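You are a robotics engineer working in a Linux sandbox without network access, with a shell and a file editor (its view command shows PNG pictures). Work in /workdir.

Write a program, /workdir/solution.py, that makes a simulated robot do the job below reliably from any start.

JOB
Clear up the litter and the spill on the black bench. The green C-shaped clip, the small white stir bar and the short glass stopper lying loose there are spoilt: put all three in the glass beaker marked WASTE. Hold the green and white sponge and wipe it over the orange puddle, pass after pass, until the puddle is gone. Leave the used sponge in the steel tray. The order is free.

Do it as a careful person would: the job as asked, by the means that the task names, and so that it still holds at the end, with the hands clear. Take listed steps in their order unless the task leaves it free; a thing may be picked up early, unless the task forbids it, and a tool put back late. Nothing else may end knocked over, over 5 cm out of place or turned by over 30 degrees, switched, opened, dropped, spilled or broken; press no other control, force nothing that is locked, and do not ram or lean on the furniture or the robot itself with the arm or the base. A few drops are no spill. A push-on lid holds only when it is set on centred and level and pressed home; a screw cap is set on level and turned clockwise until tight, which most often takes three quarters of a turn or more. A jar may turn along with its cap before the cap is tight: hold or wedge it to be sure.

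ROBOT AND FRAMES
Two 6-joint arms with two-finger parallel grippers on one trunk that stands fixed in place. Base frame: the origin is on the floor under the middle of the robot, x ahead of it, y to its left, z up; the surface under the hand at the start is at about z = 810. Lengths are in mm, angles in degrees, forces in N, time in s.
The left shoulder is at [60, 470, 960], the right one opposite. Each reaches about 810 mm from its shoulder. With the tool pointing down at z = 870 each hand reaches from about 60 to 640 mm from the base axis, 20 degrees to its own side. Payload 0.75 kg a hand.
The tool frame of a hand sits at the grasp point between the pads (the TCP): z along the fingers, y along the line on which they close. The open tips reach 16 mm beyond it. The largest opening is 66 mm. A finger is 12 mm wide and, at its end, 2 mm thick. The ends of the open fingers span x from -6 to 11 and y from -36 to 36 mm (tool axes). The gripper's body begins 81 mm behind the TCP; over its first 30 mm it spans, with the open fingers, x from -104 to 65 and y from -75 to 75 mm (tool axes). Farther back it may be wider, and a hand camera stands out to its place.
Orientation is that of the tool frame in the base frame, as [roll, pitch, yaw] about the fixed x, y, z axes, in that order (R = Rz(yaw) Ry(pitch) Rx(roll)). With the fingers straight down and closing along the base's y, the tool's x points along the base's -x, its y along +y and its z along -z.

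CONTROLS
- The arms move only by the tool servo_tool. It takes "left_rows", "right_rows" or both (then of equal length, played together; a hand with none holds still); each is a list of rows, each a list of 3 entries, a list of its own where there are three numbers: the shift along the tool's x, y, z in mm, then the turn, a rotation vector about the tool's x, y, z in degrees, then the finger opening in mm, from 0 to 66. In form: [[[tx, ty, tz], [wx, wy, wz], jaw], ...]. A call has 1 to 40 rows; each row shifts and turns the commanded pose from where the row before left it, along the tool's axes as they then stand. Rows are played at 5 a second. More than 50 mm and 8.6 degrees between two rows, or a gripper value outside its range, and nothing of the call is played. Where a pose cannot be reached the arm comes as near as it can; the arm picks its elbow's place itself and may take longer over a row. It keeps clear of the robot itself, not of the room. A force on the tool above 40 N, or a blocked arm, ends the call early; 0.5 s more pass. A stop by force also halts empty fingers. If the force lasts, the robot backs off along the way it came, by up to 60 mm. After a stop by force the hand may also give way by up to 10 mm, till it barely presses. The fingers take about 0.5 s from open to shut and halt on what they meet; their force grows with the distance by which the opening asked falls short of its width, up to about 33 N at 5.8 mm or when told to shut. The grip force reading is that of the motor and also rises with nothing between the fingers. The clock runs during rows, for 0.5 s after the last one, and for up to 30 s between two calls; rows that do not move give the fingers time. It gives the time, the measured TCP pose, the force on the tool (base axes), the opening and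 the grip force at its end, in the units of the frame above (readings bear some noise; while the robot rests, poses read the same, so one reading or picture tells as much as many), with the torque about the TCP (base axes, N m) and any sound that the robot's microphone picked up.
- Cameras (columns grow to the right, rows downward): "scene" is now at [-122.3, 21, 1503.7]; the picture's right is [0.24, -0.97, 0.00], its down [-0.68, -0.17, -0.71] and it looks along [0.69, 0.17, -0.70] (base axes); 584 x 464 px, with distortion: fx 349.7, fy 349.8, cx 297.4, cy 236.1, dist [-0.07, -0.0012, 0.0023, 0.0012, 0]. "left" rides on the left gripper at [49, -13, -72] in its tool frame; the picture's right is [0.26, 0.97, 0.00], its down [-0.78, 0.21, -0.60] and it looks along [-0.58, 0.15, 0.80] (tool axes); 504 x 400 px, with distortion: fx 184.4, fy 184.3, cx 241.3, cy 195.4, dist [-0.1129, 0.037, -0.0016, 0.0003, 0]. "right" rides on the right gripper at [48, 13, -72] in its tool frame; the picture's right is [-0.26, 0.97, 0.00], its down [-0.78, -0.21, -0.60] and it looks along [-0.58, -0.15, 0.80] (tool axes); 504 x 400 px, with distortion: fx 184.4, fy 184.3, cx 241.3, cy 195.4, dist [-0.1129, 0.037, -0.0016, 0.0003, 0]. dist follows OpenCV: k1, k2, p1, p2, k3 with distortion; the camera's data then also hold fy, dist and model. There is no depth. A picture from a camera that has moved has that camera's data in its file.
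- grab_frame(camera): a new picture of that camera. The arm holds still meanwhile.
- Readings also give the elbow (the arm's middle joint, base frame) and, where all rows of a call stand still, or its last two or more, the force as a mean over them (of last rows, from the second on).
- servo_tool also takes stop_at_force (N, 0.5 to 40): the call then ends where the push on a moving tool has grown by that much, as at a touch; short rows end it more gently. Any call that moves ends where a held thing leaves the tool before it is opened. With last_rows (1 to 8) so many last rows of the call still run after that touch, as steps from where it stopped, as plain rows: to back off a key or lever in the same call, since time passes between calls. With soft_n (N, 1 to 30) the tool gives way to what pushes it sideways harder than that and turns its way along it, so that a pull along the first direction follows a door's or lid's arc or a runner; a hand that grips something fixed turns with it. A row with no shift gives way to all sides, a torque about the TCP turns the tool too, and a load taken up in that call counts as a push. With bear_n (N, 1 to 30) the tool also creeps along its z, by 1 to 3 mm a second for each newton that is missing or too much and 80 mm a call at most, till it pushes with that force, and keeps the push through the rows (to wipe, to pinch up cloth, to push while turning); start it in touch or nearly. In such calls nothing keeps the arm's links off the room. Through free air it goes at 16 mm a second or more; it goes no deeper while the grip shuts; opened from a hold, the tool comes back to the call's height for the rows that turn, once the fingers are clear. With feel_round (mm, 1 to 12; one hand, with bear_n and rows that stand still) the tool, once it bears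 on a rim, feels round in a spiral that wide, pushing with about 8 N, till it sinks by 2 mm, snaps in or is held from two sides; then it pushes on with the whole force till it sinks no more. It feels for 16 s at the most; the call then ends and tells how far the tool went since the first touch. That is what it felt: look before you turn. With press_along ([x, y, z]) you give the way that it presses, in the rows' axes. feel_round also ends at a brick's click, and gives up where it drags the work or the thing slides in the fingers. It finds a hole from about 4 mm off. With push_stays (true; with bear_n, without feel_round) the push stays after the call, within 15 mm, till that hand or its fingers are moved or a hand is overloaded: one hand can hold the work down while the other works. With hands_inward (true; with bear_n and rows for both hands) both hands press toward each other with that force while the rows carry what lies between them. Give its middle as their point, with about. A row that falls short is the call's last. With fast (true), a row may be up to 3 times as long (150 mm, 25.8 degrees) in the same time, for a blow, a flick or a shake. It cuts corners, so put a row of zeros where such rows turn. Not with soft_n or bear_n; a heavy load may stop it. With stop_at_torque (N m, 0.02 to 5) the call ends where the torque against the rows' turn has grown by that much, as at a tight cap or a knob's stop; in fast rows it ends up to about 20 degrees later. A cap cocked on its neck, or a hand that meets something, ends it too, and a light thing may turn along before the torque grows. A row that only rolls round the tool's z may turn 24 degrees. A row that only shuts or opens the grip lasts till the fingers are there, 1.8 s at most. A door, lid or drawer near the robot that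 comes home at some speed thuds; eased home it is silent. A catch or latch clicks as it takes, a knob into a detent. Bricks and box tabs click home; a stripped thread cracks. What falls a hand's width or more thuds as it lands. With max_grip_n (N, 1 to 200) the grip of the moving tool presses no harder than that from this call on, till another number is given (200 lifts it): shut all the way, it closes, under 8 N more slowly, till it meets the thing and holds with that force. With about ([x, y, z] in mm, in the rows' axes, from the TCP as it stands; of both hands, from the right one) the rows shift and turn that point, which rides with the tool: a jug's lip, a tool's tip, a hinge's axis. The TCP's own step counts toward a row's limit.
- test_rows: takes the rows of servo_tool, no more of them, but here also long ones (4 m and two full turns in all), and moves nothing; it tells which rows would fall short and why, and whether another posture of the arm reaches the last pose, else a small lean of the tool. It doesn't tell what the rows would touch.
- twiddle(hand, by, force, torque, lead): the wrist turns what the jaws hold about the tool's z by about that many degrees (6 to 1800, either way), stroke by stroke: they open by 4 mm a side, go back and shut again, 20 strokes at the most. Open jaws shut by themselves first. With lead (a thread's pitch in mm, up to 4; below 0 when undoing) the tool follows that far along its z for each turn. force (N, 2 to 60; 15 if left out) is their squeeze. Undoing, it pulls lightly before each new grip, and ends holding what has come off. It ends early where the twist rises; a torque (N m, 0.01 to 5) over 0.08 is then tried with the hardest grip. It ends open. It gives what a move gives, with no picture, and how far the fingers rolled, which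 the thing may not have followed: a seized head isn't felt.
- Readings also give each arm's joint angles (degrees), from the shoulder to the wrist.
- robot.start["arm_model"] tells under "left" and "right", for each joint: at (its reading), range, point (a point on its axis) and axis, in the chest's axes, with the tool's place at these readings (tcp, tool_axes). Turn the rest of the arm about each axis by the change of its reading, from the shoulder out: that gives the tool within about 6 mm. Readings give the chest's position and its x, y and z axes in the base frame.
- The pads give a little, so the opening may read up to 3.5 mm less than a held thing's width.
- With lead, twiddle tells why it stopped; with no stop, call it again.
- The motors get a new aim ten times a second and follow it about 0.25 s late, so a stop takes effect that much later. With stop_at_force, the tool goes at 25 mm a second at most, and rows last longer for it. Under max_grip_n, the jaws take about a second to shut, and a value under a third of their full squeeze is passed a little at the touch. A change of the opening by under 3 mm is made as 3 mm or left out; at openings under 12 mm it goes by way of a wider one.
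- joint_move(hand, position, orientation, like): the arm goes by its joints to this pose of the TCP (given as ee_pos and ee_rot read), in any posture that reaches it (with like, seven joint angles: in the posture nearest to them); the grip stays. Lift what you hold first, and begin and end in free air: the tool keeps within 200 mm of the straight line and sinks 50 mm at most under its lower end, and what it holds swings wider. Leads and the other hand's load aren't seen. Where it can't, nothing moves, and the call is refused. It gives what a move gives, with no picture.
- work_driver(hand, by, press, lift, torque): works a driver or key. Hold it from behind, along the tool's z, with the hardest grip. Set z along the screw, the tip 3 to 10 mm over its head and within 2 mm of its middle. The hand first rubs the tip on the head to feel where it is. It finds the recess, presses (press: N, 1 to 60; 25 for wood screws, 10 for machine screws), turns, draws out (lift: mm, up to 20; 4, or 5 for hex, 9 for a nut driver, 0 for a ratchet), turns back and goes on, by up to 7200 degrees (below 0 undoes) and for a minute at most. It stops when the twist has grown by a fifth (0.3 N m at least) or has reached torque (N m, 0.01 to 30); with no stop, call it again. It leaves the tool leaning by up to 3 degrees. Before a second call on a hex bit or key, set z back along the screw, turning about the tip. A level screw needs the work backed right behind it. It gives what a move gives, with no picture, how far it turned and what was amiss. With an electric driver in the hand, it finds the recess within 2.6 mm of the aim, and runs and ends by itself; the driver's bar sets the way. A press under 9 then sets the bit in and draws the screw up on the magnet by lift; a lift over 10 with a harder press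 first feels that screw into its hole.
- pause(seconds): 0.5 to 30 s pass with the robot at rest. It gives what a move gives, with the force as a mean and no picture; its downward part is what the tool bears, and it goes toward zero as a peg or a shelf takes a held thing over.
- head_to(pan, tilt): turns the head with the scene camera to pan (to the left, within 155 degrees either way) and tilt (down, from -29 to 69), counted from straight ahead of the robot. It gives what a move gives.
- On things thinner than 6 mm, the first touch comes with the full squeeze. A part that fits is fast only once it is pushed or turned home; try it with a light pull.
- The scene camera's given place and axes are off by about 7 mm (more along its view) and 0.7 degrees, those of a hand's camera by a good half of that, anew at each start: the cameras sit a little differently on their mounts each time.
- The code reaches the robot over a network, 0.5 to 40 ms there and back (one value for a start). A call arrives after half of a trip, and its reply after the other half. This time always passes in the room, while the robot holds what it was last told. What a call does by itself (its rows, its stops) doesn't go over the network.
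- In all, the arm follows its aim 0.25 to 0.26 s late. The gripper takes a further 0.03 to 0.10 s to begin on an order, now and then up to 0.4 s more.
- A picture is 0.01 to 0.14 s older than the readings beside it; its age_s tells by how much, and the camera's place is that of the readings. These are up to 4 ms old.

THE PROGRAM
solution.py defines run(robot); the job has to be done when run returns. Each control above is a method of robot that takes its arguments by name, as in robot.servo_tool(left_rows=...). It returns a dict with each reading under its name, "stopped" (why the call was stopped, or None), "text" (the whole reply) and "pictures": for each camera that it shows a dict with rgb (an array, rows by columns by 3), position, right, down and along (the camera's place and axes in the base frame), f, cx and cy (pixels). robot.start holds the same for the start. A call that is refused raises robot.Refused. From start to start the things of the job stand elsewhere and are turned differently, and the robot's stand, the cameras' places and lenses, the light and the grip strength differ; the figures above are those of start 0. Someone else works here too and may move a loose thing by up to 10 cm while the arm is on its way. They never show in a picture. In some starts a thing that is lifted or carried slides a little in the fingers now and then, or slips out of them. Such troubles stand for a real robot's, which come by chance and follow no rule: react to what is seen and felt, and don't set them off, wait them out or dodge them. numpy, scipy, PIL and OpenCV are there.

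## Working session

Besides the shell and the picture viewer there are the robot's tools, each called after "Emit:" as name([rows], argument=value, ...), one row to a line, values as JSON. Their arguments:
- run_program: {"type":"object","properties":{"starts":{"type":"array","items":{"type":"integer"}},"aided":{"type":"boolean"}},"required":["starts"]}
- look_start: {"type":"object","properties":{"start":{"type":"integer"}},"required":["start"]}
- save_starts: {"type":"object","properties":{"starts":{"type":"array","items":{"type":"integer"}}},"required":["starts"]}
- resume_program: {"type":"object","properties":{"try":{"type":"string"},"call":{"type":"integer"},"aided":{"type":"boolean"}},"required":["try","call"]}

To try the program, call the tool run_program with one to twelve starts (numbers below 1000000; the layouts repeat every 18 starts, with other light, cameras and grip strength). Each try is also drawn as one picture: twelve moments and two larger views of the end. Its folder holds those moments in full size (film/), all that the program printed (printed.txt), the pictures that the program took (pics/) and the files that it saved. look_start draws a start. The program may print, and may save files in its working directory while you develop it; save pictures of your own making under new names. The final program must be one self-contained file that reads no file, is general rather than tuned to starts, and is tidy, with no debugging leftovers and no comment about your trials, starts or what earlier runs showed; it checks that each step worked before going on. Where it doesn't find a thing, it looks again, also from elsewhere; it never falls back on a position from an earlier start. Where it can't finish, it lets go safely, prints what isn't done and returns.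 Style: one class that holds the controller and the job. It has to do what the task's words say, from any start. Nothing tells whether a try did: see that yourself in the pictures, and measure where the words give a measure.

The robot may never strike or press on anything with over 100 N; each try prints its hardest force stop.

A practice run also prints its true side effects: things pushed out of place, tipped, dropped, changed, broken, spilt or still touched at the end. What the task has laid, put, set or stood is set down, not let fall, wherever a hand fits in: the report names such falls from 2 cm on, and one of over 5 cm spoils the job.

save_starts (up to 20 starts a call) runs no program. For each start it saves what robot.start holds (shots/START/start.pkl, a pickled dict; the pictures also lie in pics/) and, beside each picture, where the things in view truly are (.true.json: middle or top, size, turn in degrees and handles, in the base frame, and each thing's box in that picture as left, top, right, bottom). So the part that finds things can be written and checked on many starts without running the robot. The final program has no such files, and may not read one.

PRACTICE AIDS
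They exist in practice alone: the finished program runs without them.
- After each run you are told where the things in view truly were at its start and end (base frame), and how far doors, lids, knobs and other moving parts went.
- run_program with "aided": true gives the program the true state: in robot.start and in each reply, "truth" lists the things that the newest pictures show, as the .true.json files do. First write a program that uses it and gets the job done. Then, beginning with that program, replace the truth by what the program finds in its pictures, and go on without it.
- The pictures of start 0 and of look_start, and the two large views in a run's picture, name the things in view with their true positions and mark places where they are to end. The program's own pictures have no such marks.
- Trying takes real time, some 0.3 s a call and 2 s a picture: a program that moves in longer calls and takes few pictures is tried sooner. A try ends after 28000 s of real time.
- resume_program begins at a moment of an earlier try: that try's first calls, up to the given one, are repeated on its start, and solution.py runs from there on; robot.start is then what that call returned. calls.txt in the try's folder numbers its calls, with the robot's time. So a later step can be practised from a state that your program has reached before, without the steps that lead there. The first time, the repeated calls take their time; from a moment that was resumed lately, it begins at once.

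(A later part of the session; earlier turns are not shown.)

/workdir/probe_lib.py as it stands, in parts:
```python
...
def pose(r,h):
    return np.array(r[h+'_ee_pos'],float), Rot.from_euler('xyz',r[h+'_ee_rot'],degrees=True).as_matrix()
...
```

View /workdir/my/m.png

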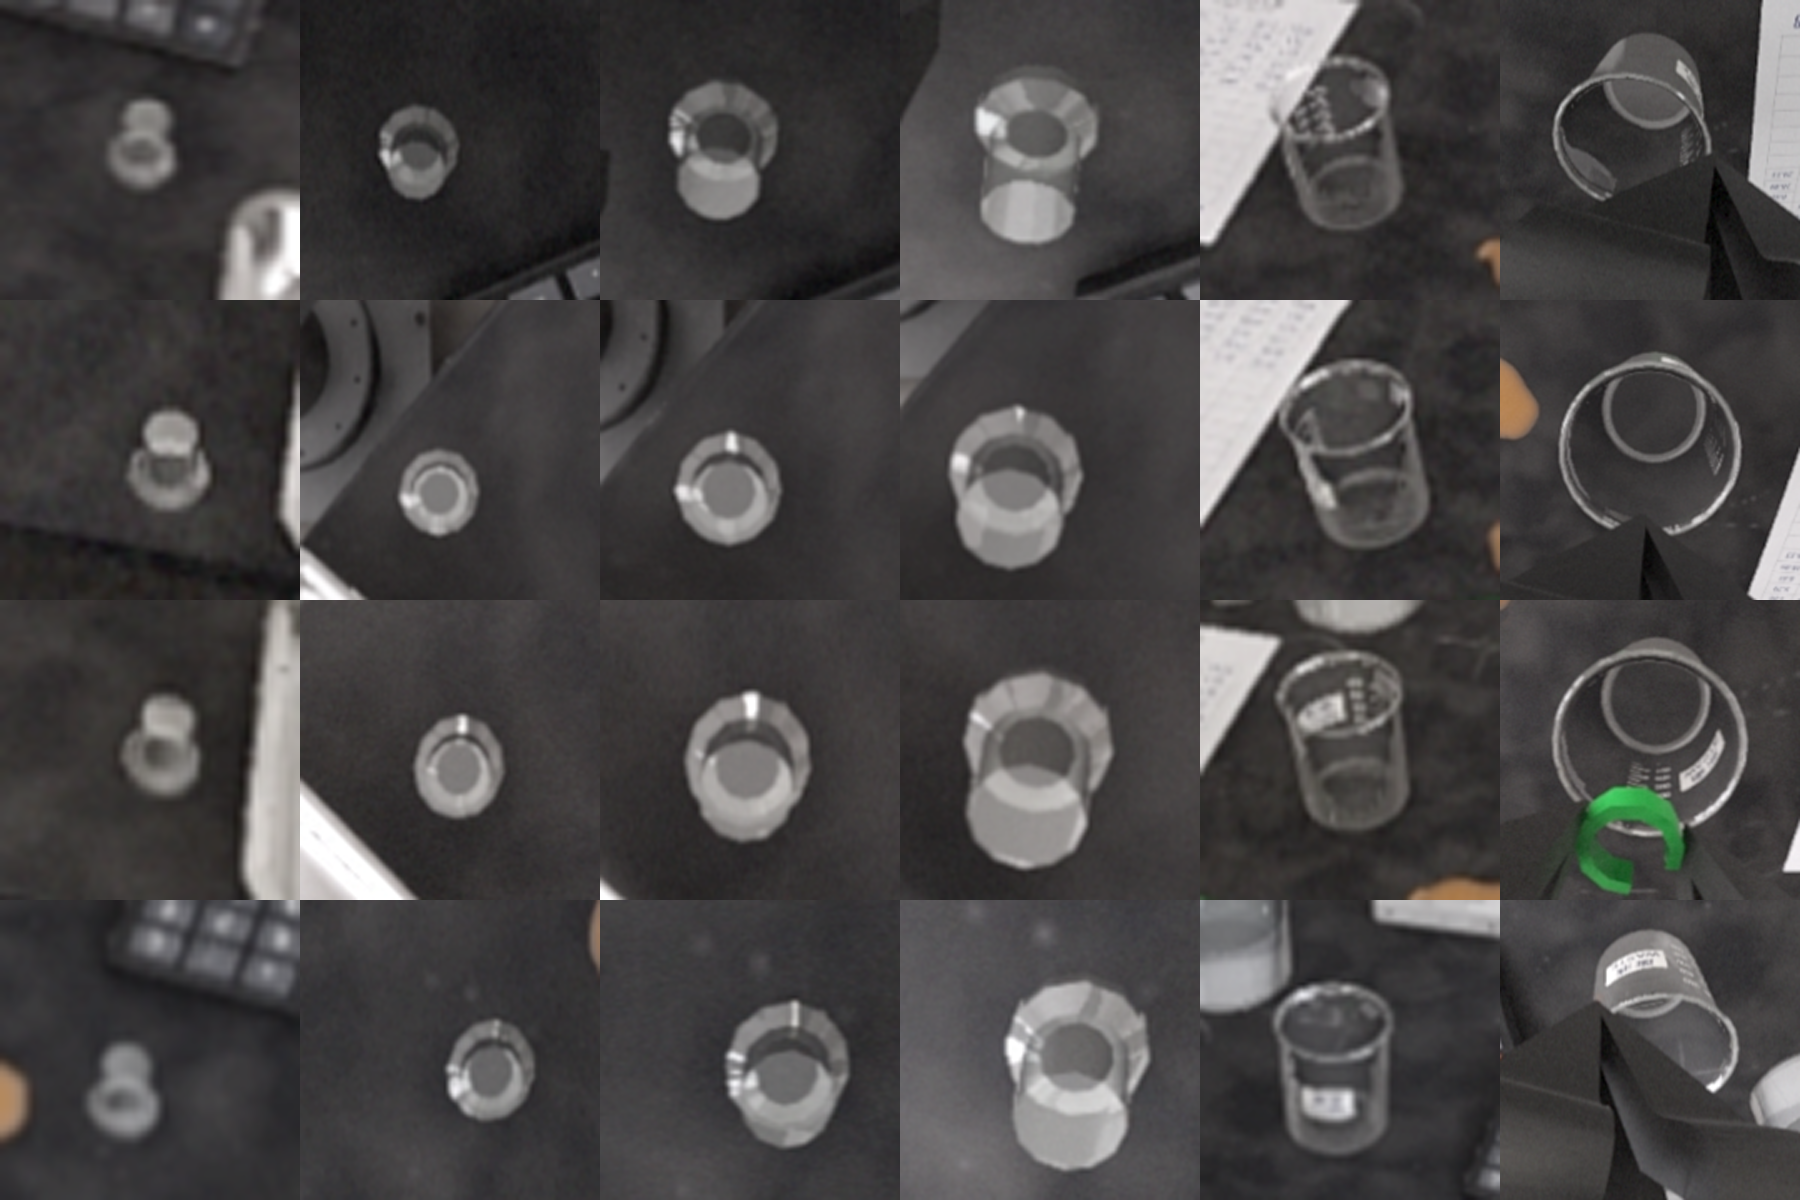

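```bash
cd /workdir; cat > core.py <<'E'
"""Clears three bits of litter into the waste beaker, wipes up the puddle and
leaves the sponge in the steel tray. Lengths are in mm, angles in degrees."""
from types import SimpleNamespace

import cv2
import numpy as np
from scipy.ndimage import gaussian_filter, map_coordinates
from scipy.optimize import least_squares
from scipy.spatial.transform import Rotation

BENCH = 810.0
UP = np.array([0.0, 0.0, 1.0])
TIP = np.array([2.0, 0.0, 16.0])        # between the finger ends, in the tool frame
OPEN = 66.0


# ---------------------------------------------------------------- geometry

def turn(vector):
    """Rotation matrix of a rotation vector in degrees."""
    return Rotation.from_rotvec(np.asarray(vector, float), degrees=True).as_matrix()


def heading(yaw):
    return np.array([np.cos(np.radians(yaw)), np.sin(np.radians(yaw))])


def bearing(vector):
    return float(np.degrees(np.arctan2(vector[1], vector[0])))


def wrap(angle, period=360.0):
    return (angle + period / 2) % period - period / 2


def ring(radius, z, count=24):
    return np.c_[radius * heading(np.arange(count) * 360 / count).T, np.full(count, z)]


def slab(length, width, corner, z):
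    """Outline of a level rectangle with round corners."""
    arc = ring(corner, z)
    arc[:, :2] += np.sign(arc[:, :2].round(6)) * [length / 2 - corner, width / 2 - corner]
    return arc


def placed(points, xy, yaw):
    """Points of a thing that rests on the bench at xy, turned by yaw."""
    return points @ turn(UP * yaw).T + [xy[0], xy[1], BENCH]


def lying(points, tilt=90.0):
    """An upright shape laid down along its x axis."""
    points = points @ turn([0, tilt, 0]).T
    return points - [(points[:, 0].min() + points[:, 0].max()) / 2, 0, points[:, 2].min()]


STOPPER = np.vstack([ring(15.7, 1), ring(15.7, 6), ring(10, 36)])
SHAPES = {
    "stir bar": lying(np.vstack([ring(4 * np.sin(a), side * (11 + 4 * np.cos(a)), 12)
                                 for a in (0.0, 0.6, 1.1, np.pi / 2) for side in (-1, 1)])),
    "clip": np.vstack([ring(14.8, z)[3:-2] for z in (0, 12)]),
    "stopper": STOPPER,
    "sponge": np.vstack([slab(90, 60, 6, z) for z in (26, 32)]),
    "tray": np.vstack([slab(220, 160, 20, 41), slab(180, 120, 15, 0)]),
}
RIM_RADIUS, RIM_HEIGHT, BEAKER_RADIUS = 39.5, 104.5, 37.0

# Edges of a finger that the hand camera sees against the background: (x, y from
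# the finger's face, z) at either end, and the number of points taken along it.
FINGER_EDGES = [((-23.3, 5.7, -42), (-2.8, 0.1, 16), 14),
                ((-2.8, 0.1, 16), (7.1, 0.1, 16), 4),
                ((7.1, 1.6, 16), (12.7, 14.1, -12), 9)]
FINGER = np.array([(x, y, z) for z, xs, ys in [(16, (-3, 7), (0, 2)), (2, (-8, 11), (1, 8)),
                                               (-12, (-13, 15), (3, 14)), (-32, (-20, 24), (4, 22)),
                                               (-55, (-28, 34), (6, 28))]
                   for x in xs for y in ys], float)


def finger_points(width, side):
    return (FINGER + [0, width / 2, 0]) * [1, side, 1]


# ---------------------------------------------------------------- pictures

def project(view, points):
    """Pixels of points given in the frame in which the view's pose is known."""
    local = (np.asarray(points, float) - view.position) @ view.axes
    depth = np.maximum(local[..., 2], 1e-3)
    x, y = local[..., 0] / depth, local[..., 1] / depth
    k1, k2, p1, p2, k3 = view.dist
    r2 = x * x + y * y
    near = np.minimum(r2, 4.0)
    gain = 1 + near * (k1 + near * (k2 + near * k3))
    x, y = (x * gain + 2 * p1 * x * y * (r2 < 4) + p2 * (r2 + 2 * x * x) * (r2 < 4),
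            y * gain + p1 * (r2 + 2 * y * y) * (r2 < 4) + 2 * p2 * x * y * (r2 < 4))
    return np.stack([x * view.focal[0] + view.centre[0], y * view.focal[1] + view.centre[1]], -1)


def cast(view, points, z):
    """Where the camera's rays through the points meet the level z."""
    rays = np.asarray(points, float) - view.position
    return view.position[:2] + rays[..., :2] * (z - view.position[2]) / rays[..., 2:]


def make_view(picture):
    rgb = np.ascontiguousarray(picture["rgb"], np.uint8)
    axes = np.array([picture["right"], picture["down"], picture["along"]], float).T
    free = np.zeros(rgb.shape[:2], np.uint8)
    free[2:-2, 2:-2] = 1
    return SimpleNamespace(rgb=rgb, free=free, position=np.array(picture["position"], float),
                           axes=Rotation.from_matrix(axes).as_matrix(),
                           focal=(picture["f"], picture.get("fy", picture["f"])),
                           centre=(picture["cx"], picture["cy"]),
                           dist=np.array(picture.get("dist", np.zeros(5)), float))


def top_view(view, z, low, high, step):
    """The picture redrawn on the level z: rows run along x, columns along y."""
    xs, ys = (np.arange(low[i], high[i], step) for i in (0, 1))
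    grid = np.stack(np.meshgrid(xs, ys, [z], indexing="ij"), -1)[:, :, 0]
    pixels = np.clip(project(view, grid), -9, 9999).astype(np.float32)
    rgb = cv2.remap(view.rgb, pixels, None, cv2.INTER_LINEAR).astype(np.float32)
    free = cv2.remap(view.free, pixels, None, cv2.INTER_NEAREST) > 0
    return SimpleNamespace(rgb=rgb, grey=rgb.mean(2), free=free, low=np.array(low[:2], float),
                           step=step, z=z, xy=grid[..., :2])


def disc(top, diameter):
    size = int(diameter / top.step) // 2 * 2 + 1
    return cv2.getStructuringElement(cv2.MORPH_ELLIPSE, (size, size))


def blobs(top, mask, least):
    """The connected patches of a mask that cover at least that many square mm."""
    count, labels, stats, _ = cv2.connectedComponentsWithStats((mask & top.free).astype(np.uint8))
    hidden = cv2.dilate((~top.free).astype(np.uint8), np.ones((5, 5), np.uint8),
                        borderType=cv2.BORDER_CONSTANT, borderValue=1) > 0
    for label in range(1, count):
        area = stats[label, cv2.CC_STAT_AREA] * top.step ** 2
        if area >= least:
            inside = labels == label
            edge = inside & ~(cv2.erode(inside.astype(np.uint8), np.ones((3, 3), np.uint8),
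                                        borderValue=0) > 0)
            yield SimpleNamespace(mask=inside, area=area, middle=top.xy[inside].mean(0),
                                  outline=top.xy[edge], cut=hidden[edge])


def green_mask(top):
    red, green, blue = cv2.split(cv2.GaussianBlur(top.rgb, (0, 0), 1.0))
    return green - np.maximum(red, blue) > 7 + 0.14 * green


def orange_mask(top):
    red, green, blue = cv2.split(cv2.GaussianBlur(top.rgb, (0, 0), 1.0))
    return (red - blue > 12 + 0.22 * red) & (red > 1.08 * green) & (green > blue + 3)


def bench_level(top):
    """Brightness of the bare bench under every point, small things taken out."""
    grey = np.where(top.free, top.grey, np.median(top.grey[top.free]) if top.free.any() else 0)
    shrink = 3.0 / top.step
    small = cv2.resize(grey.astype(np.uint8), None, fx=1 / shrink, fy=1 / shrink,
                       interpolation=cv2.INTER_AREA)
    rough = cv2.resize(cv2.medianBlur(small, 31), grey.shape[::-1]).astype(np.float32)
    bare = (top.free & (top.grey < 1.25 * rough + 4)).astype(np.float32)
    weight = cv2.GaussianBlur(bare, (0, 0), 12 / top.step)
    return (cv2.GaussianBlur(top.grey * bare, (0, 0), 12 / top.step) + 0.01 * rough) / (weight + 0.01)


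def fit_outline(view, top, blob, shape, yaws):
    """Lays a shape on the bench so that it looks like the patch.

    Both are compared by how far they reach in 48 directions. Gives the place,
    the turn, by how much the patch is larger, and the remaining misfit."""
    ways = heading(np.arange(48) * 7.5)
    reach = blob.outline @ ways
    seen = ~(blob.cut[:, None] & (reach > reach.max(0) - top.step)).any(0)
    if seen.sum() < 20:
        return None

    def misfit(guess):
        drawn = cast(view, placed(shape, guess[:2], guess[2]), top.z)
        return ((drawn @ ways).max(0) + guess[3] - reach.max(0))[seen]

    def residual(guess):
        return np.r_[misfit(guess), guess[3] * (0.2 if seen.all() else 2.0), 1e-4 * guess[2]]

    best = min((least_squares(residual, [*blob.middle, yaw, 0.0], loss="soft_l1", max_nfev=25)
                for yaw in yaws), key=lambda fit: fit.cost).x
    return SimpleNamespace(xy=best[:2], yaw=best[2], grown=best[3], whole=bool(seen.all()),
                           misfit=float(np.sqrt(np.mean(misfit(best) ** 2))), area=blob.area)
E
cat > dev.py <<'E'
from core import *
import pickle, json, glob
np.set_printoptions(suppress=True,linewidth=220,precision=1)
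def truth(s):
    d={}
    for c in ['scene','left','right']:
        for t in json.load(open(f'shots/{s}/pics/000_{c}.true.json'))['things']: d[t['name']]=t
    return d
def show(im,name='my/m.png'): cv2.imwrite(name,np.clip(im,0,255).astype('u1')[...,::-1] if im.ndim==3 else im)
E
python3 - <<'E'
from dev import *
ims=[]
for s in (0,2,9,15):
    st=pickle.load(open(f'shots/{s}/start.pkl','rb'))
    v=make_view(st['pictures']['scene'])
    top=top_view(v,816,(150,-330),(760,600),1.5)
    bg=bench_level(top)
    r=(cv2.GaussianBlur(top.grey,(0,0),1)-bg)/(bg+10)
    im=np.dstack([r*200+40]*3); im[r>0.3]*=[1,1,.6]; im[green_mask(top)]=[0,200,0]; im[orange_mask(top)]=[255,100,0]
    ims.append(im[::-1,::-1])
show(np.vstack([np.hstack(ims[:2]),np.hstack(ims[2:])]))
E
```

```text
(no output)
```

View /workdir/my/m.png

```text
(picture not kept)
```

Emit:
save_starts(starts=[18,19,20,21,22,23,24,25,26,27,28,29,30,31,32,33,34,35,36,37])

```text
shots/18: start.pkl, pics/000_scene.true.json, pics/000_right.true.json, pics/000_left.true.json
shots/19: start.pkl, pics/000_scene.true.json, pics/000_right.true.json, pics/000_left.true.json
shots/20: start.pkl, pics/000_scene.true.json, pics/000_right.true.json, pics/000_left.true.json
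shots/21: start.pkl, pics/000_scene.true.json, pics/000_right.true.json, pics/000_left.true.json
shots/22: start.pkl, pics/000_scene.true.json, pics/000_right.true.json, pics/000_left.true.json
shots/23: start.pkl, pics/000_scene.true.json, pics/000_right.true.json, pics/000_left.true.json
shots/24: start.pkl, pics/000_scene.true.json, pics/000_right.true.json, pics/000_left.true.json
shots/25: start.pkl, pics/000_scene.true.json, pics/000_right.true.json, pics/000_left.true.json
shots/26: start.pkl, pics/000_scene.true.json, pics/000_right.true.json, pics/000_left.true.json
shots/27: start.pkl, pics/000_scene.true.json, pics/000_right.true.json, pics/000_left.true.json
shots/28: start.pkl, pics/000_scene.true.json, pics/000_right.true.json, pics/000_left.true.json
shots/29: start.pkl, pics/000_scene.true.json, pics/000_right.true.json, pics/000_left.true.json
shots/30: start.pkl, pics/000_scene.true.json, pics/000_right.true.json, pics/000_left.true.json
shots/31: start.pkl, pics/000_scene.true.json, pics/000_right.true.json, pics/000_left.true.json
shots/32: start.pkl, pics/000_scene.true.json, pics/000_right.true.json, pics/000_left.true.json
shots/33: start.pkl, pics/000_scene.true.json, pics/000_right.true.json, pics/000_left.true.json
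shots/34: start.pkl, pics/000_scene.true.json, pics/000_right.true.json, pics/000_left.true.json
shots/35: start.pkl, pics/000_scene.true.json, pics/000_right.true.json, pics/000_left.true.json
shots/36: start.pkl, pics/000_scene.true.json, pics/000_right.true.json, pics/000_left.true.json
shots/37: start.pkl, pics/000_scene.true.json, pics/000_right.true.json, pics/000_left.true.json
```

```bash
cd /workdir; ls; python3 - <<'E'
from dev import *
for s in (0,18,36,1,19,37):
    T=truth(s); print(s,[T[n]['centre'][:2] for n in ('joint clip','waste beaker','stir bar','glass stopper','sponge')])
for s in range(38):
    st=pickle.load(open(f'shots/{s}/start.pkl','rb'))
    v=make_view(st['pictures']['scene'])
    top=top_view(v,816,(240,-30),(480,420),1.5)
    bg=bench_level(top); g=cv2.GaussianBlur(top.grey,(0,0),1)
    T=truth(s); o=[]
    for n in('stir bar','glass stopper'):
        m=np.linalg.norm(top.xy-T[n]['centre'][:2],axis=2)<(22 if n=='stir bar' else 24)
        o+=[int(np.percentile(g[m],97)),int(np.median(bg[m]))]
    print(s,o,round(float(np.median(np.abs(g-bg))),1),v.rgb.reshape(-1,3).mean(0).astype(int),end=' | ' if s%3<2 else '\n')
E
```

```text
ana.py
core.py
dev.py
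fingerfit.py
log.txt
mont.py
my
p2.py
p3.py
p4.py
pics
pnp0.py
probe_lib.py
runs
shots
solution.py
start0
tools_sum.py
0 [[276.0, 99.0], [535.0, 263.0], [344.0, 61.0], [391.0, 92.0], [289.0, 338.0]]
18 [[276.0, 99.0], [535.0, 263.0], [344.0, 61.0], [391.0, 92.0], [289.0, 338.0]]
36 [[276.0, 99.0], [535.0, 263.0], [344.0, 61.0], [391.0, 92.0], [289.0, 338.0]]
1 [[323.0, 141.0], [440.0, 337.0], [277.0, 87.0], [428.0, 9.0], [265.0, 291.0]]
19 [[323.0, 141.0], [440.0, 337.0], [277.0, 87.0], [428.0, 9.0], [265.0, 291.0]]
37 [[323.0, 141.0], [440.0, 337.0], [277.0, 87.0], [428.0, 9.0], [265.0, 291.0]]
0 [191, 25, 92, 26] 1.8 [98 93 91] | 1 [223, 25, 95, 22] 1.7 [91 87 87] | 2 [189, 18, 111, 18] 1.6 [96 91 89]
3 [171, 24, 132, 28] 2.7 [88 85 83] | 4 [161, 17, 119, 17] 1.6 [85 84 85] | 5 [215, 27, 129, 31] 1.9 [85 85 87]
6 [193, 22, 104, 20] 1.4 [92 88 87] | 7 [198, 21, 123, 26] 1.9 [77 73 71] | 8 [155, 25, 114, 27] 1.9 [96 95 97]
9 [207, 23, 87, 21] 2.3 [83 80 79] | 10 [178, 24, 145, 31] 2.0 [87 85 85] | 11 [218, 25, 128, 26] 2.7 [90 84 83]
12 [236, 23, 139, 31] 2.3 [82 80 82] | 13 [190, 22, 126, 27] 1.6 [77 74 73] | 14 [201, 18, 96, 18] 1.9 [77 74 73]
15 [210, 25, 106, 28] 1.7 [88 84 83] | 16 [195, 21, 108, 22] 1.8 [86 84 81] | 17 [173, 23, 146, 28] 2.1 [78 76 76]
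18 [180, 25, 99, 24] 1.7 [80 77 76] | 19 [225, 33, 128, 28] 2.3 [67 70 74] | 20 [208, 24, 101, 24] 2.0 [79 84 89]
21 [144, 19, 112, 22] 2.3 [76 72 73] | 22 [188, 17, 124, 20] 1.7 [86 86 88] | 23 [174, 20, 120, 22] 1.7 [76 75 76]
24 [242, 38, 159, 35] 2.3 [111 108 108] | 25 [208, 25, 155, 29] 2.1 [91 88 90] | 26 [219, 24, 109, 28] 2.0 [104  94  91]
27 [204, 23, 87, 22] 2.3 [93 89 91] | 28 [175, 18, 114, 26] 2.1 [83 79 78] | 29 [179, 29, 108, 29] 2.4 [86 81 80]
30 [212, 22, 141, 25] 1.8 [75 69 65] | 31 [192, 19, 125, 25] 1.6 [97 94 93] | 32 [209, 22, 103, 21] 2.1 [83 80 82]
33 [173, 18, 87, 20] 1.8 [69 69 67] | 34 [210, 19, 109, 18] 1.7 [101 101 102] | 35 [182, 18, 113, 24] 1.8 [79 75 75]
36 [183, 21, 99, 22] 1.9 [101  96  96] | 37 [212, 28, 106, 24] 1.7 [72 71 72] | 
```

```bash
cd /workdir; python3 - <<'E'
import re
s=open('core.py').read()
s=s[:s.index('def green_mask')]+'''def grow(top, mask, by):
    return cv2.dilate(mask.astype(np.uint8), disc(top, 2 * by)) > 0


def close_gaps(top, mask, width):
    return cv2.morphologyEx(mask.astype(np.uint8), cv2.MORPH_CLOSE, disc(top, width)) > 0


def greenness(top):
    red, green, blue = cv2.split(top.rgb)
    excess = green - np.maximum(red, blue)
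    return np.where(excess > 6 + 0.12 * green, excess, 0)


def orangeness(top):
    red, green, blue = cv2.split(top.rgb)
    excess = red - blue
    return np.where((excess > 12 + 0.22 * red) & (red > 1.08 * green) & (green > blue), excess, 0)


def bench_level(top, values):
    """What the values are on the bare bench under every point, things taken out."""
    if not top.free.any():
        return values
    usual = np.percentile(values[top.free], 40)
    level = np.full_like(values, usual)
    bare = top.free & (values < 2.2 * usual + 10)
    for _ in range(3):
        weight = cv2.GaussianBlur(bare.astype(np.float32), (0, 0), 12 / top.step)
        level = (cv2.GaussianBlur(values * bare, (0, 0), 12 / top.step) + 0.02 * usual) / (weight + 0.02)
        bare = top.free & (values < 1.3 * level + 6)
    return level


def paleness(top):
    """By how much every point is whiter than the bench or the puddle under it."""
    white = top.rgb.min(2)
    level = bench_level(top, white)
    orange = orangeness(top) > 0
    if orange.sum() * top.step ** 2 > 50:
        level = np.where(grow(top, orange, 2 * top.step), np.maximum(level, np.median(white[orange])), level)
    pale = white - level
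    return np.where((pale > 7 + 0.25 * level) & ~grow(top, greenness(top) > 0, 2 * top.step), pale, 0)


def trimmed(top, blob, strength, share):
    """The patch without its faint fringe, so that blur does not make it larger."""
    strong = blob.mask & (strength > share * np.percentile(strength[blob.mask], 85))
    return patch(top, strong)


def fit_outline(view, top, blob, shape, yaws):
    """Lays a shape on the bench so that it looks like the patch.

    Both are compared by how far they reach in 48 directions. Gives the place,
    the turn, by how much the patch is larger, and the remaining misfit."""
    ways = heading(np.arange(48) * 7.5)
    reach = blob.outline @ ways
    seen = ~(blob.cut[:, None] & (reach > reach.max(0) - top.step)).any(0)
    if seen.sum() < 20:
        return None
    reach = reach.max(0) + top.step / 2

    def misfit(guess):
        drawn = cast(view, placed(shape, guess[:2], guess[2]), top.z)
        return ((drawn @ ways).max(0) + guess[3] - reach)[seen]

    def residual(guess):
        return np.r_[misfit(guess), guess[3] * (0.2 if seen.all() else 2.0), 1e-4 * guess[2]]

    best = min((least_squares(residual, [*blob.middle, yaw, 0.0], loss="soft_l1", max_nfev=25)
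                for yaw in yaws), key=lambda fit: fit.cost).x
    return SimpleNamespace(xy=best[:2], yaw=best[2], grown=best[3], whole=bool(seen.all()),
                           misfit=float(np.sqrt(np.mean(misfit(best) ** 2))), area=blob.area)


def long_axis(top, blob):
    return bearing(np.linalg.eigh(np.cov(top.xy[blob.mask].T))[1][:, 1])


def gap_side(top, blob):
    """The way in which the clip's opening faces."""
    points = top.xy[blob.mask]
    return bearing((points.min(0) + points.max(0)) / 2 - points.mean(0))


def find_things(view, name, low, high):
    """All that looks like the named thing within a rectangle of the bench."""
    middle = np.r_[(np.asarray(low) + high) / 2, BENCH]
    grain = np.linalg.norm(middle - view.position) / view.focal[0]
    top = top_view(view, BENCH + LEVELS[name], low, high, float(np.clip(0.55 * grain, 0.4, 1.6)))
    found = []
    if name in ("sponge", "clip"):
        strength = greenness(top)
        for blob in blobs(top, close_gaps(top, strength > 0, 3), 60):
            if (blob.area > 1800) == (name == "sponge"):
                blob = trimmed(top, blob, strength, 0.4)
                yaw = long_axis(top, blob) if name == "sponge" else gap_side(top, blob)
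                found.append(fit_outline(view, top, blob, SHAPES[name], [yaw]))
    else:
        strength = paleness(top)
        for blob in blobs(top, close_gaps(top, strength > 0, 4), 100, 2500):
            peak = np.percentile(strength[blob.mask], 85)
            blob = trimmed(top, blob, strength, 0.45 if name == "stir bar" else 0.15)
            fit = fit_outline(view, top, blob, SHAPES[name], [long_axis(top, blob)])
            if fit:
                fit.peak = peak
            found.append(fit)
    for fit in found:
        if fit:
            fit.grain = grain
    return [fit for fit in found if fit]


def find_puddle(view, low, high):
    middle = np.r_[(np.asarray(low) + high) / 2, BENCH]
    grain = np.linalg.norm(middle - view.position) / view.focal[0]
    top = top_view(view, BENCH + 0.5, low, high, float(np.clip(0.55 * grain, 0.5, 1.6)))
    strength = orangeness(top)
    return [trimmed(top, blob, strength, 0.5) for blob in blobs(top, strength > 0, 20)]
'''
s=s[:s.index('def blobs')]+'''def patch(top, mask):
    """Size, middle and outline of a mask, and where the outline borders on the unseen."""
    edge = mask & ~(cv2.erode(mask.astype(np.uint8), np.ones((3, 3), np.uint8), borderValue=0) > 0)
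    return SimpleNamespace(mask=mask, area=mask.sum() * top.step ** 2, middle=top.xy[mask].mean(0),
                           outline=top.xy[edge], cut=top.fringe[edge])


def blobs(top, mask, least, most=np.inf):
    """The connected patches of a mask whose area lies between least and most."""
    count, labels, stats, _ = cv2.connectedComponentsWithStats((mask & top.free).astype(np.uint8))
    return [patch(top, labels == label) for label in range(1, count)
            if least <= stats[label, cv2.CC_STAT_AREA] * top.step ** 2 <= most]


'''+s[s.index('def grow'):]
s=s.replace('''    rgb = cv2.remap(view.rgb, pixels, None, cv2.INTER_LINEAR).astype(np.float32)
    free = cv2.remap(view.free, pixels, None, cv2.INTER_NEAREST) > 0
    return SimpleNamespace(rgb=rgb, grey=rgb.mean(2), free=free, low=np.array(low[:2], float),
                           step=step, z=z, xy=grid[..., :2])''','''    rgb = cv2.remap(view.rgb, pixels, None, cv2.INTER_LINEAR).astype(np.float32)
    free = cv2.remap(view.free, pixels, None, cv2.INTER_NEAREST)
    fringe = cv2.erode(free, np.ones((7, 7), np.uint8), borderValue=0) == 0
    return SimpleNamespace(rgb=cv2.GaussianBlur(rgb, (0, 0), 0.9), free=free > 0, fringe=fringe,
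                           xy=grid[..., :2], step=step, z=z)''')
s=s.replace('RIM_RADIUS, RIM','LEVELS = {"stir bar": 4, "clip": 6, "stopper": 14, "sponge": 31, "tray": 41}\nRIM_RADIUS, RIM')
open('core.py','w').write(s)
E
cat > errmodel.py <<'E'
from dev import *
from probe_lib import pose
NAMES={'joint clip':'clip','stir bar':'stir bar','glass stopper':'stopper','sponge':'sponge'}
def finger_model(w):
    P=[];D=[]
    for s in(-1,1):
        for a,b,n in FINGER_EDGES:
            a,b=[(np.array(e,float)+[0,w/2,0])*[1,s,1] for e in(a,b)]
            for f in (np.arange(n)+.5)/n: P.append(a+f*(b-a));D.append(s*(b-a))
    return np.array(P),np.array(D)
def mount(pics):
    vs=[]
    for p,rd in pics:
        v=make_view(p);t,R=pose(rd,'left');v.position=R.T@(v.position-t);v.axes=R.T@v.axes
        vs.append((v,*finger_model(rd['left_width']),gaussian_filter(v.rgb.mean(2),.6)))
    t0,R0=vs[0][0].position.copy(),vs[0][0].axes.copy();x=np.zeros(6)
    def setp(v,x): v.position=t0+x[:3];v.axes=turn(x[3:])@R0;return v
    for rng in(22,12,6,3):
        obs=[]
        for v,P,D,g in vs:
            u=project(setp(v,x),P);d=project(v,P+D*.01)-u;n=np.c_[d[:,1],-d[:,0]];n/=np.linalg.norm(n,axis=1)[:,None]
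            k=np.arange(-rng,rng,.25);q=u[:,None]+n[:,None]*k[:,None]
            gr=np.gradient(map_coordinates(g,[q[...,1],q[...,0]],order=1),axis=1)
            obs.append((v,P,u+n*k[gr.argmax(1)][:,None],n,gr.max(1)>3))
        x=least_squares(lambda x:np.concatenate([((project(setp(v,x),P)-q)*n).sum(1)[ok]/.4 for v,P,q,n,ok in obs]+[x/[3,3,3,.3,.3,.3]]),x,loss='soft_l1').x
    return t0+x[:3],turn(x[3:])@R0
if __name__=='__main__':
  out={}
  for run in ['005_start1','005_start3','005_start7','005_start8']:
    log=pickle.load(open(f'runs/{run}/log.pkl','rb'))
    tm,Rm=mount([(r['pictures']['left'],r['reading']) for tag,r,c in log if tag=='cal'])
    T={t['name']:t for t in log[0][1]['truth']}
    obs=[];pud=None
    for k,(tag,r,c) in enumerate(log):
        if not isinstance(c,str) or tag=='cal':continue
        v=make_view(r['pictures'][c])
        for t in r['truth']: T[t['name']]=t
        if c=='scene':
            if pud is None: pud=max(find_puddle(v,(220,-50),(600,450)),key=lambda b:b.area).middle
            continue
        t,R=pose(r['reading'],'left');v.position=t+R@tm;v.axes=R@Rm
        for s in(-1,1):
            cv2.fillConvexPoly(v.free,cv2.convexHull(project(v,finger_points(r['reading']['left_width'],s)@R.T+t).astype(np.int32)),0)
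        for n,m in NAMES.items():
            if tag in('held','beaker') and m=='clip':continue
            c0=np.array(T[n]['centre'][:2]);h=95 if m=='sponge' else 60
            f=[f for f in find_things(v,m,c0-h,c0+h) if f.whole and f.misfit<1.6 and abs(f.grown)<3.5 and f.grain<2.2]
            if f:
                f=min(f,key=lambda f:np.linalg.norm(f.xy-c0));z=BENCH+LEVELS[m]
                obs.append((k,tag,m,np.r_[c0,z],(np.r_[f.xy,z]-v.position)@v.axes,r['reading'],f))
        b=[b for b in find_puddle(v,pud-90,pud+90) if b.area>1500 and not b.cut.any()]
        if b and np.linalg.norm(np.r_[pud,BENCH]-v.position)<400: obs.append((k,tag,'puddle',np.r_[pud,BENCH+.5],(np.r_[b[0].middle,BENCH+.5]-v.position)@v.axes,r['reading'],None))
    print(run,tm,len(obs))
    for m in NAMES.values():
        o=[x for x in obs if x[2]==m]; print('  ',m,len(o),'grown',np.median([x[6].grown for x in o]).round(2),'misfit',np.median([x[6].misfit for x in o]).round(2))
    out[run]=(obs,tm,Rm,log[0][1]['arm_model']['left'])
  pickle.dump(out,open('my/obs.pkl','wb'))
E
time python3 errmodel.py
```

```text
005_start1 [ 48.1 -11.8 -72. ] 38
   clip 9 grown 1.35 misfit 0.34
   stir bar 6 grown 0.74 misfit 0.32
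   stopper 9 grown 0.95 misfit 1.02
   sponge 3 grown 2.55 misfit 0.36
005_start3 [ 48.3 -12.7 -69.8] 44
   clip 15 grown 1.48 misfit 0.35
   stir bar 12 grown 0.27 misfit 0.2
   stopper 4 grown 0.37 misfit 0.51
   sponge 2 grown 2.21 misfit 0.3
005_start7 [ 48.7 -11.1 -66.5] 34
   clip 9 grown 0.69 misfit 0.35
   stir bar 14 grown 0.54 misfit 0.26
   stopper 4 grown 0.3 misfit 0.48
   sponge 3 grown 2.44 misfit 0.34
005_start8 [ 51.1 -15.8 -71.5] 44
   clip 10 grown 0.75 misfit 0.41
   stir bar 16 grown 0.69 misfit 0.23
   stopper 9 grown 0.61 misfit 0.53
   sponge 2 grown 2.81 misfit 0.3
real	0m3.902s
user	0m3.892s
sys	0m0.323s
```

```bash
cd /workdir; cat > errfit.py <<'E'
from dev import *
from probe_lib import pose
out=pickle.load(open('my/obs.pkl','rb'))
J=[0,1,3,4,5,6]
def chain(am,q):
    R=np.eye(3);t=np.zeros(3);ax=[];pt=[]
    for j in J:
        a=np.array(am['axis'][j]);p=np.array(am['point'][j])+[0,0,960]
        ax.append(R@a);pt.append(R@p+t)
        Q=turn(a*(q[j]-am['at'][j]));t=t+R@(p-Q@p);R=R@Q
    return np.array(ax),np.array(pt)
def true_pose(model,x,rd,am):
    t,R=pose(rd,'left');ax,pt=chain(am,rd['left_joint angles'])
    w=np.zeros(3);d=np.zeros(3);i=0
    if 'J' in model: w=w+x[i:i+6]@ax;d=d+np.radians(x[i:i+6])@np.cross(ax,t-pt);i+=6
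    if 'j' in model: w=w+x[i:i+6]@ax;i+=6
    if 'R' in model: w=w+R@x[i:i+3];i+=3
    if 'T' in model: d=d+R@x[i:i+3]*3;i+=3
    if 'W' in model: w=w+x[i:i+3];i+=3
    if 'B' in model: d=d+x[i:i+3]*3;i+=3
    if 'G' in model:
        g=np.radians(0)+np.einsum('ij,ij->i',ax,np.cross(t+R@[0,0,-100]-pt,[0,0,-1]))[[1,2,4]]/300*x[i:i+3];i+=3
        w=w+g@ax[[1,2,4]];d=d+np.radians(g)@np.cross(ax,t-pt)[[1,2,4]]
    return t+d,turn(w)@R
N=dict(J=6,j=6,R=3,T=3,W=3,B=3,G=3)
if __name__=='__main__':
 for run,(obs,tm,Rm,am) in out.items():
  for model in ['RT','WB','J','jB','RWTB','JT','JB','JG','JRT','JRTBG']:
    n=sum(N[c] for c in model)
    def res(x,prior=True):
        o=[];cache={}
        for k,tag,m,X,d,rd,f in obs:
            if k not in cache: cache[k]=true_pose(model,x,rd,am)
            t,R=cache[k]
            if m=='puddle':X=X+np.r_[x[n:],0]
            c=(R@Rm).T@(X-t-R@tm); o.append((c/np.linalg.norm(c)-d/np.linalg.norm(d))*np.linalg.norm(c))
        return np.r_[np.ravel(o),x/6] if prior else np.array(o)
    s=least_squares(res,np.zeros(n+2),loss='soft_l1');e=np.linalg.norm(res(s.x,False),axis=1)
    print(run[-6:],model.ljust(6),'med %.2f p90 %.2f'%(np.median(e),np.percentile(e,90)),s.x[:n])
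E
python3 errfit.py
```

```text
start1 RT     med 2.67 p90 8.21 [-3.9  0.6  0.9 -0.4  1.   0.8]
start1 WB     med 1.97 p90 4.31 [ 3.6 -2.9 -1.5  0.8  0.  -0.2]
start1 J      med 0.65 p90 1.61 [ 1.1  0.9 -1.  -3.6  1.1  1.1]
start1 jB     med 0.64 p90 2.65 [ 3.8 -0.6 -0.6 -3.9  2.2  3.7  1.3  0.2 -0.7]
start1 RWTB   med 1.14 p90 2.40 [ -0.1  -0.3  -4.8   0.8   0.7 -13.    4.1  -2.5  -5.9   0.8  -1.2 -13.4]
start1 JT     med 0.63 p90 1.14 [ 1.2  1.3 -1.  -3.6  0.7  1.1  0.5  0.2 -1.2]
start1 JB     med 0.52 p90 1.32 [ 1.2  1.  -0.6 -3.7  1.   1.1  0.8 -0.6  0.8]
start1 JG     med 0.64 p90 1.41 [ 1.1  1.3 -1.2 -3.6  1.2  1.2 -0.3  0.1  4.2]
start1 JRT    med 0.39 p90 0.78 [ 1.4  1.2 -0.6 -3.9  0.2  0.6  0.3  0.6 -0.7 -0.   0.5 -1.8]
start1 JRTBG  med 0.38 p90 0.67 [ 1.4  1.5 -0.9 -3.9  0.9  0.7  0.3  0.1 -0.6  0.5  0.4 -1.1  0.5 -0.5 -0.  -0.2 -0.1  0.6]
start3 RT     med 1.66 p90 7.37 [ 2.5  2.5 -2.7  2.3  1.8 -0.4]
start3 WB     med 2.55 p90 4.93 [-0.3  4.2  2.5  0.2  3.6  2. ]
start3 J      med 0.82 p90 1.75 [-1.5 -0.3  0.2  2.5  2.1  1. ]
start3 jB     med 1.47 p90 2.46 [0.7 0.3 0.3 2.8 2.2 2.3 0.1 2.8 1. ]
start3 RWTB   med 2.03 p90 3.76 [ 0.4  1.4 -5.8  0.2  0.4  3.8 -0.8  2.8 -3.5 -0.2  3.   5.3]
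start3 JT     med 0.93 p90 1.50 [-1.5 -0.5  0.2  2.4  2.2  1.1  0.3  0.   0.7]
start3 JB     med 0.57 p90 1.15 [-1.   0.3  0.4  2.5  2.2  1.2  2.   0.4  1.6]
start3 JG     med 0.71 p90 1.76 [-1.5 -0.2  1.   2.4  2.4  1.  -0.  -1.1 -0.8]
start3 JRT    med 0.75 p90 1.53 [-1.3 -0.3  0.4  2.2  1.8  1.2  0.4  0.6 -0.1 -0.1  0.5 -0.4]
start3 JRTBG  med 0.49 p90 0.90 [-0.9 -0.2  1.1  2.4  1.9  1.3  0.1  0.4  0.   0.1  0.1  0.1  1.6  0.4  1.4  0.2 -0.7  0.1]
start7 RT     med 2.27 p90 6.50 [ 3.   1.1 -2.4  0.6 -0.1 -0.6]
start7 WB     med 1.68 p90 4.46 [-2.4  3.   2.9 -0.3  1.  -0. ]
start7 J      med 0.62 p90 1.16 [-1.2 -0.1  0.1  2.9  0.6  0.6]
start7 jB     med 0.90 p90 2.12 [-7.3  0.1  0.1  3.5  0.3 -5.9 -0.7  0.5  0.2]
start7 RWTB   med 1.28 p90 2.90 [-1.2 -1.4  7.1  1.9 -2.3 -1.7 -2.1  4.9  9.7  2.6  1.1 -1.4]
start7 JT     med 0.58 p90 1.13 [-1.2  0.1  0.   2.9  0.5  0.6  0.1 -0.  -0.6]
start7 JB     med 0.52 p90 0.97 [-1.1 -0.1  0.   3.   0.4  0.5 -0.   0.6  0.1]
start7 JG     med 0.57 p90 1.07 [-1.2 -0.5  0.3  2.9  0.5  0.6  0.2 -0.2  1.8]
start7 JRT    med 0.57 p90 1.13 [-1.1 -0.  -0.3  2.8  0.9  0.2  0.2 -0.4 -0.5  0.5  0.2  0.3]
start7 JRTBG  med 0.45 p90 0.85 [-1.2  1.6 -1.1  3.4  0.7  0.  -0.6 -0.5 -0.2  0.7 -0.7 -0.4  0.3  1.2  0.3 -0.9  0.5  0.3]
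start8 RT     med 1.68 p90 7.74 [ 4.1 -0.2 -2.9  0.7 -0.2 -0.1]
start8 WB     med 1.77 p90 2.95 [-3.5  3.1  3.8 -0.4  0.8 -0. ]
start8 J      med 0.52 p90 1.29 [-1.3 -0.   0.2  3.9 -0.1  0.9]
start8 jB     med 0.73 p90 1.52 [-5.9 -0.5 -0.5  4.5  0.7 -4.  -0.6  0.3 -0. ]
start8 RWTB   med 1.03 p90 2.97 [-2.4  0.9  7.9 -0.5 -3.  -0.9 -5.4  4.2 11.6  1.5  2.8 -0.9]
start8 JT     med 0.46 p90 0.78 [-1.2  0.5  0.   3.8 -0.2  1.   0.3  0.2 -1. ]
start8 JB     med 0.46 p90 1.11 [-1.2  0.3 -0.   3.9 -0.2  0.8 -0.1  0.6  0.6]
start8 JG     med 0.43 p90 0.99 [-1.3 -1.   0.7  3.8 -0.2  0.9  0.6 -0.3  2.7]
start8 JRT    med 0.35 p90 0.65 [-1.2  0.3 -0.5  3.8  0.4  0.1  0.1 -0.6 -0.8  1.   0.2  0.5]
start8 JRTBG  med 0.32 p90 0.59 [-1.2 -0.9  0.1  3.9  0.1  0.  -0.  -0.3 -0.7  0.6  0.1  0.1  0.3  0.3 -1.   0.4 -0.2  1. ]
```

```bash
cd /workdir; cat > shapes.py <<'E'
from errfit import *
import core
def calib(run,model='J'):
    obs,tm,Rm,am=out[run];n=sum(N[c] for c in model)
    def res(x):
        o=[];cache={}
        for k,tag,m,X,d,rd,f in obs:
            if k not in cache: cache[k]=true_pose(model,x,rd,am)
            t,R=cache[k]
            if m=='puddle':X=X+np.r_[x[n:],0]
            c=(R@Rm).T@(X-t-R@tm); o.append((c/np.linalg.norm(c)-d/np.linalg.norm(d))*np.linalg.norm(c))
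        return np.r_[np.ravel(o),x/6]
    return least_squares(res,np.zeros(n+2),loss='soft_l1').x
ims=[]
for run in out:
    obs,tm,Rm,am=out[run]
    log=pickle.load(open(f'runs/{run}/log.pkl','rb'))
    for model in('J','JT','JRT','JB'):
        x=calib(run,model)
        rd=[r for tag,r,c in log if tag=='touch'][5]
        t,R=true_pose(model,x,rd,am)
        print(run,model,'tip z',round(min((t+R@[a,b*28,16])[2] for a in(-3,7) for b in(-1,1)),1),rd['left_force'][2],end=' | ')
    print()
    x=calib(run,'JRT');row=[]
    T={t['name']:t for t in log[0][1]['truth']}
    for tag0,z,h,i in(('sponge',842,70,2),('joint clip',822,25,3),('beaker',915,60,1)):
        r=[r for tag,r,c in log if tag==tag0][i]
        for t in r['truth']: T[t['name']]=t
        v=make_view(r['pictures']['left']);t,R=true_pose('JRT',x,r['reading'],am);v.position=t+R@tm;v.axes=R@Rm
        c=np.array(T[tag0 if tag0!='beaker' else 'waste beaker']['centre'][:2])
        top=top_view(v,z,c-h,c+h-1e-6,2*h/350);im=((top.rgb/255)**.7*255).astype('u1').copy()
        px=lambda P:((P[:,1::-1]-(c-h)[::-1])/top.step).round().astype(np.int32)
        if tag0=='sponge':
            cv2.polylines(im,[px(np.array(T[tag0]['corners']))],True,(255,0,0))
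            g=greenness(top);b=max(blobs(top,g>0,100),key=lambda b:b.area);b=trimmed(top,b,g,.5);print('   sponge rect',np.round(cv2.minAreaRect(b.outline.astype('f4'))[1],1))
        elif tag0=='beaker':
            for rr in(36,41):cv2.polylines(im,[px(ring(rr,0,48)+[*c,0])],True,(255,0,0))
        else: cv2.polylines(im,[px(placed(ring(15,0)[3:-2],c,T[tag0]['yaw']))],False,(255,0,0))
        row.append(im)
    ims.append(np.vstack(row))
show(np.hstack(ims))
E
python3 shapes.py
```

```text
005_start1 J tip z 809.2 18.6 | 005_start1 JT tip z 810.0 18.6 | 005_start1 JRT tip z 811.0 18.6 | 005_start1 JB tip z 809.6 18.6 | 
   sponge rect [95.8 65.2]
005_start3 J tip z 811.0 12.7 | 005_start3 JT tip z 811.1 12.7 | 005_start3 JRT tip z 811.4 12.7 | 005_start3 JB tip z 810.2 12.7 | 
   sponge rect [94.3 64.3]
005_start7 J tip z 809.1 22.6 | 005_start7 JT tip z 809.6 22.6 | 005_start7 JRT tip z 808.8 22.6 | 005_start7 JB tip z 809.3 22.6 | 
   sponge rect [63.9 93.8]
005_start8 J tip z 808.9 16.7 | 005_start8 JT tip z 809.1 16.7 | 005_start8 JRT tip z 808.4 16.7 | 005_start8 JB tip z 809.1 16.7 | 
   sponge rect [92.9 63.4]
```

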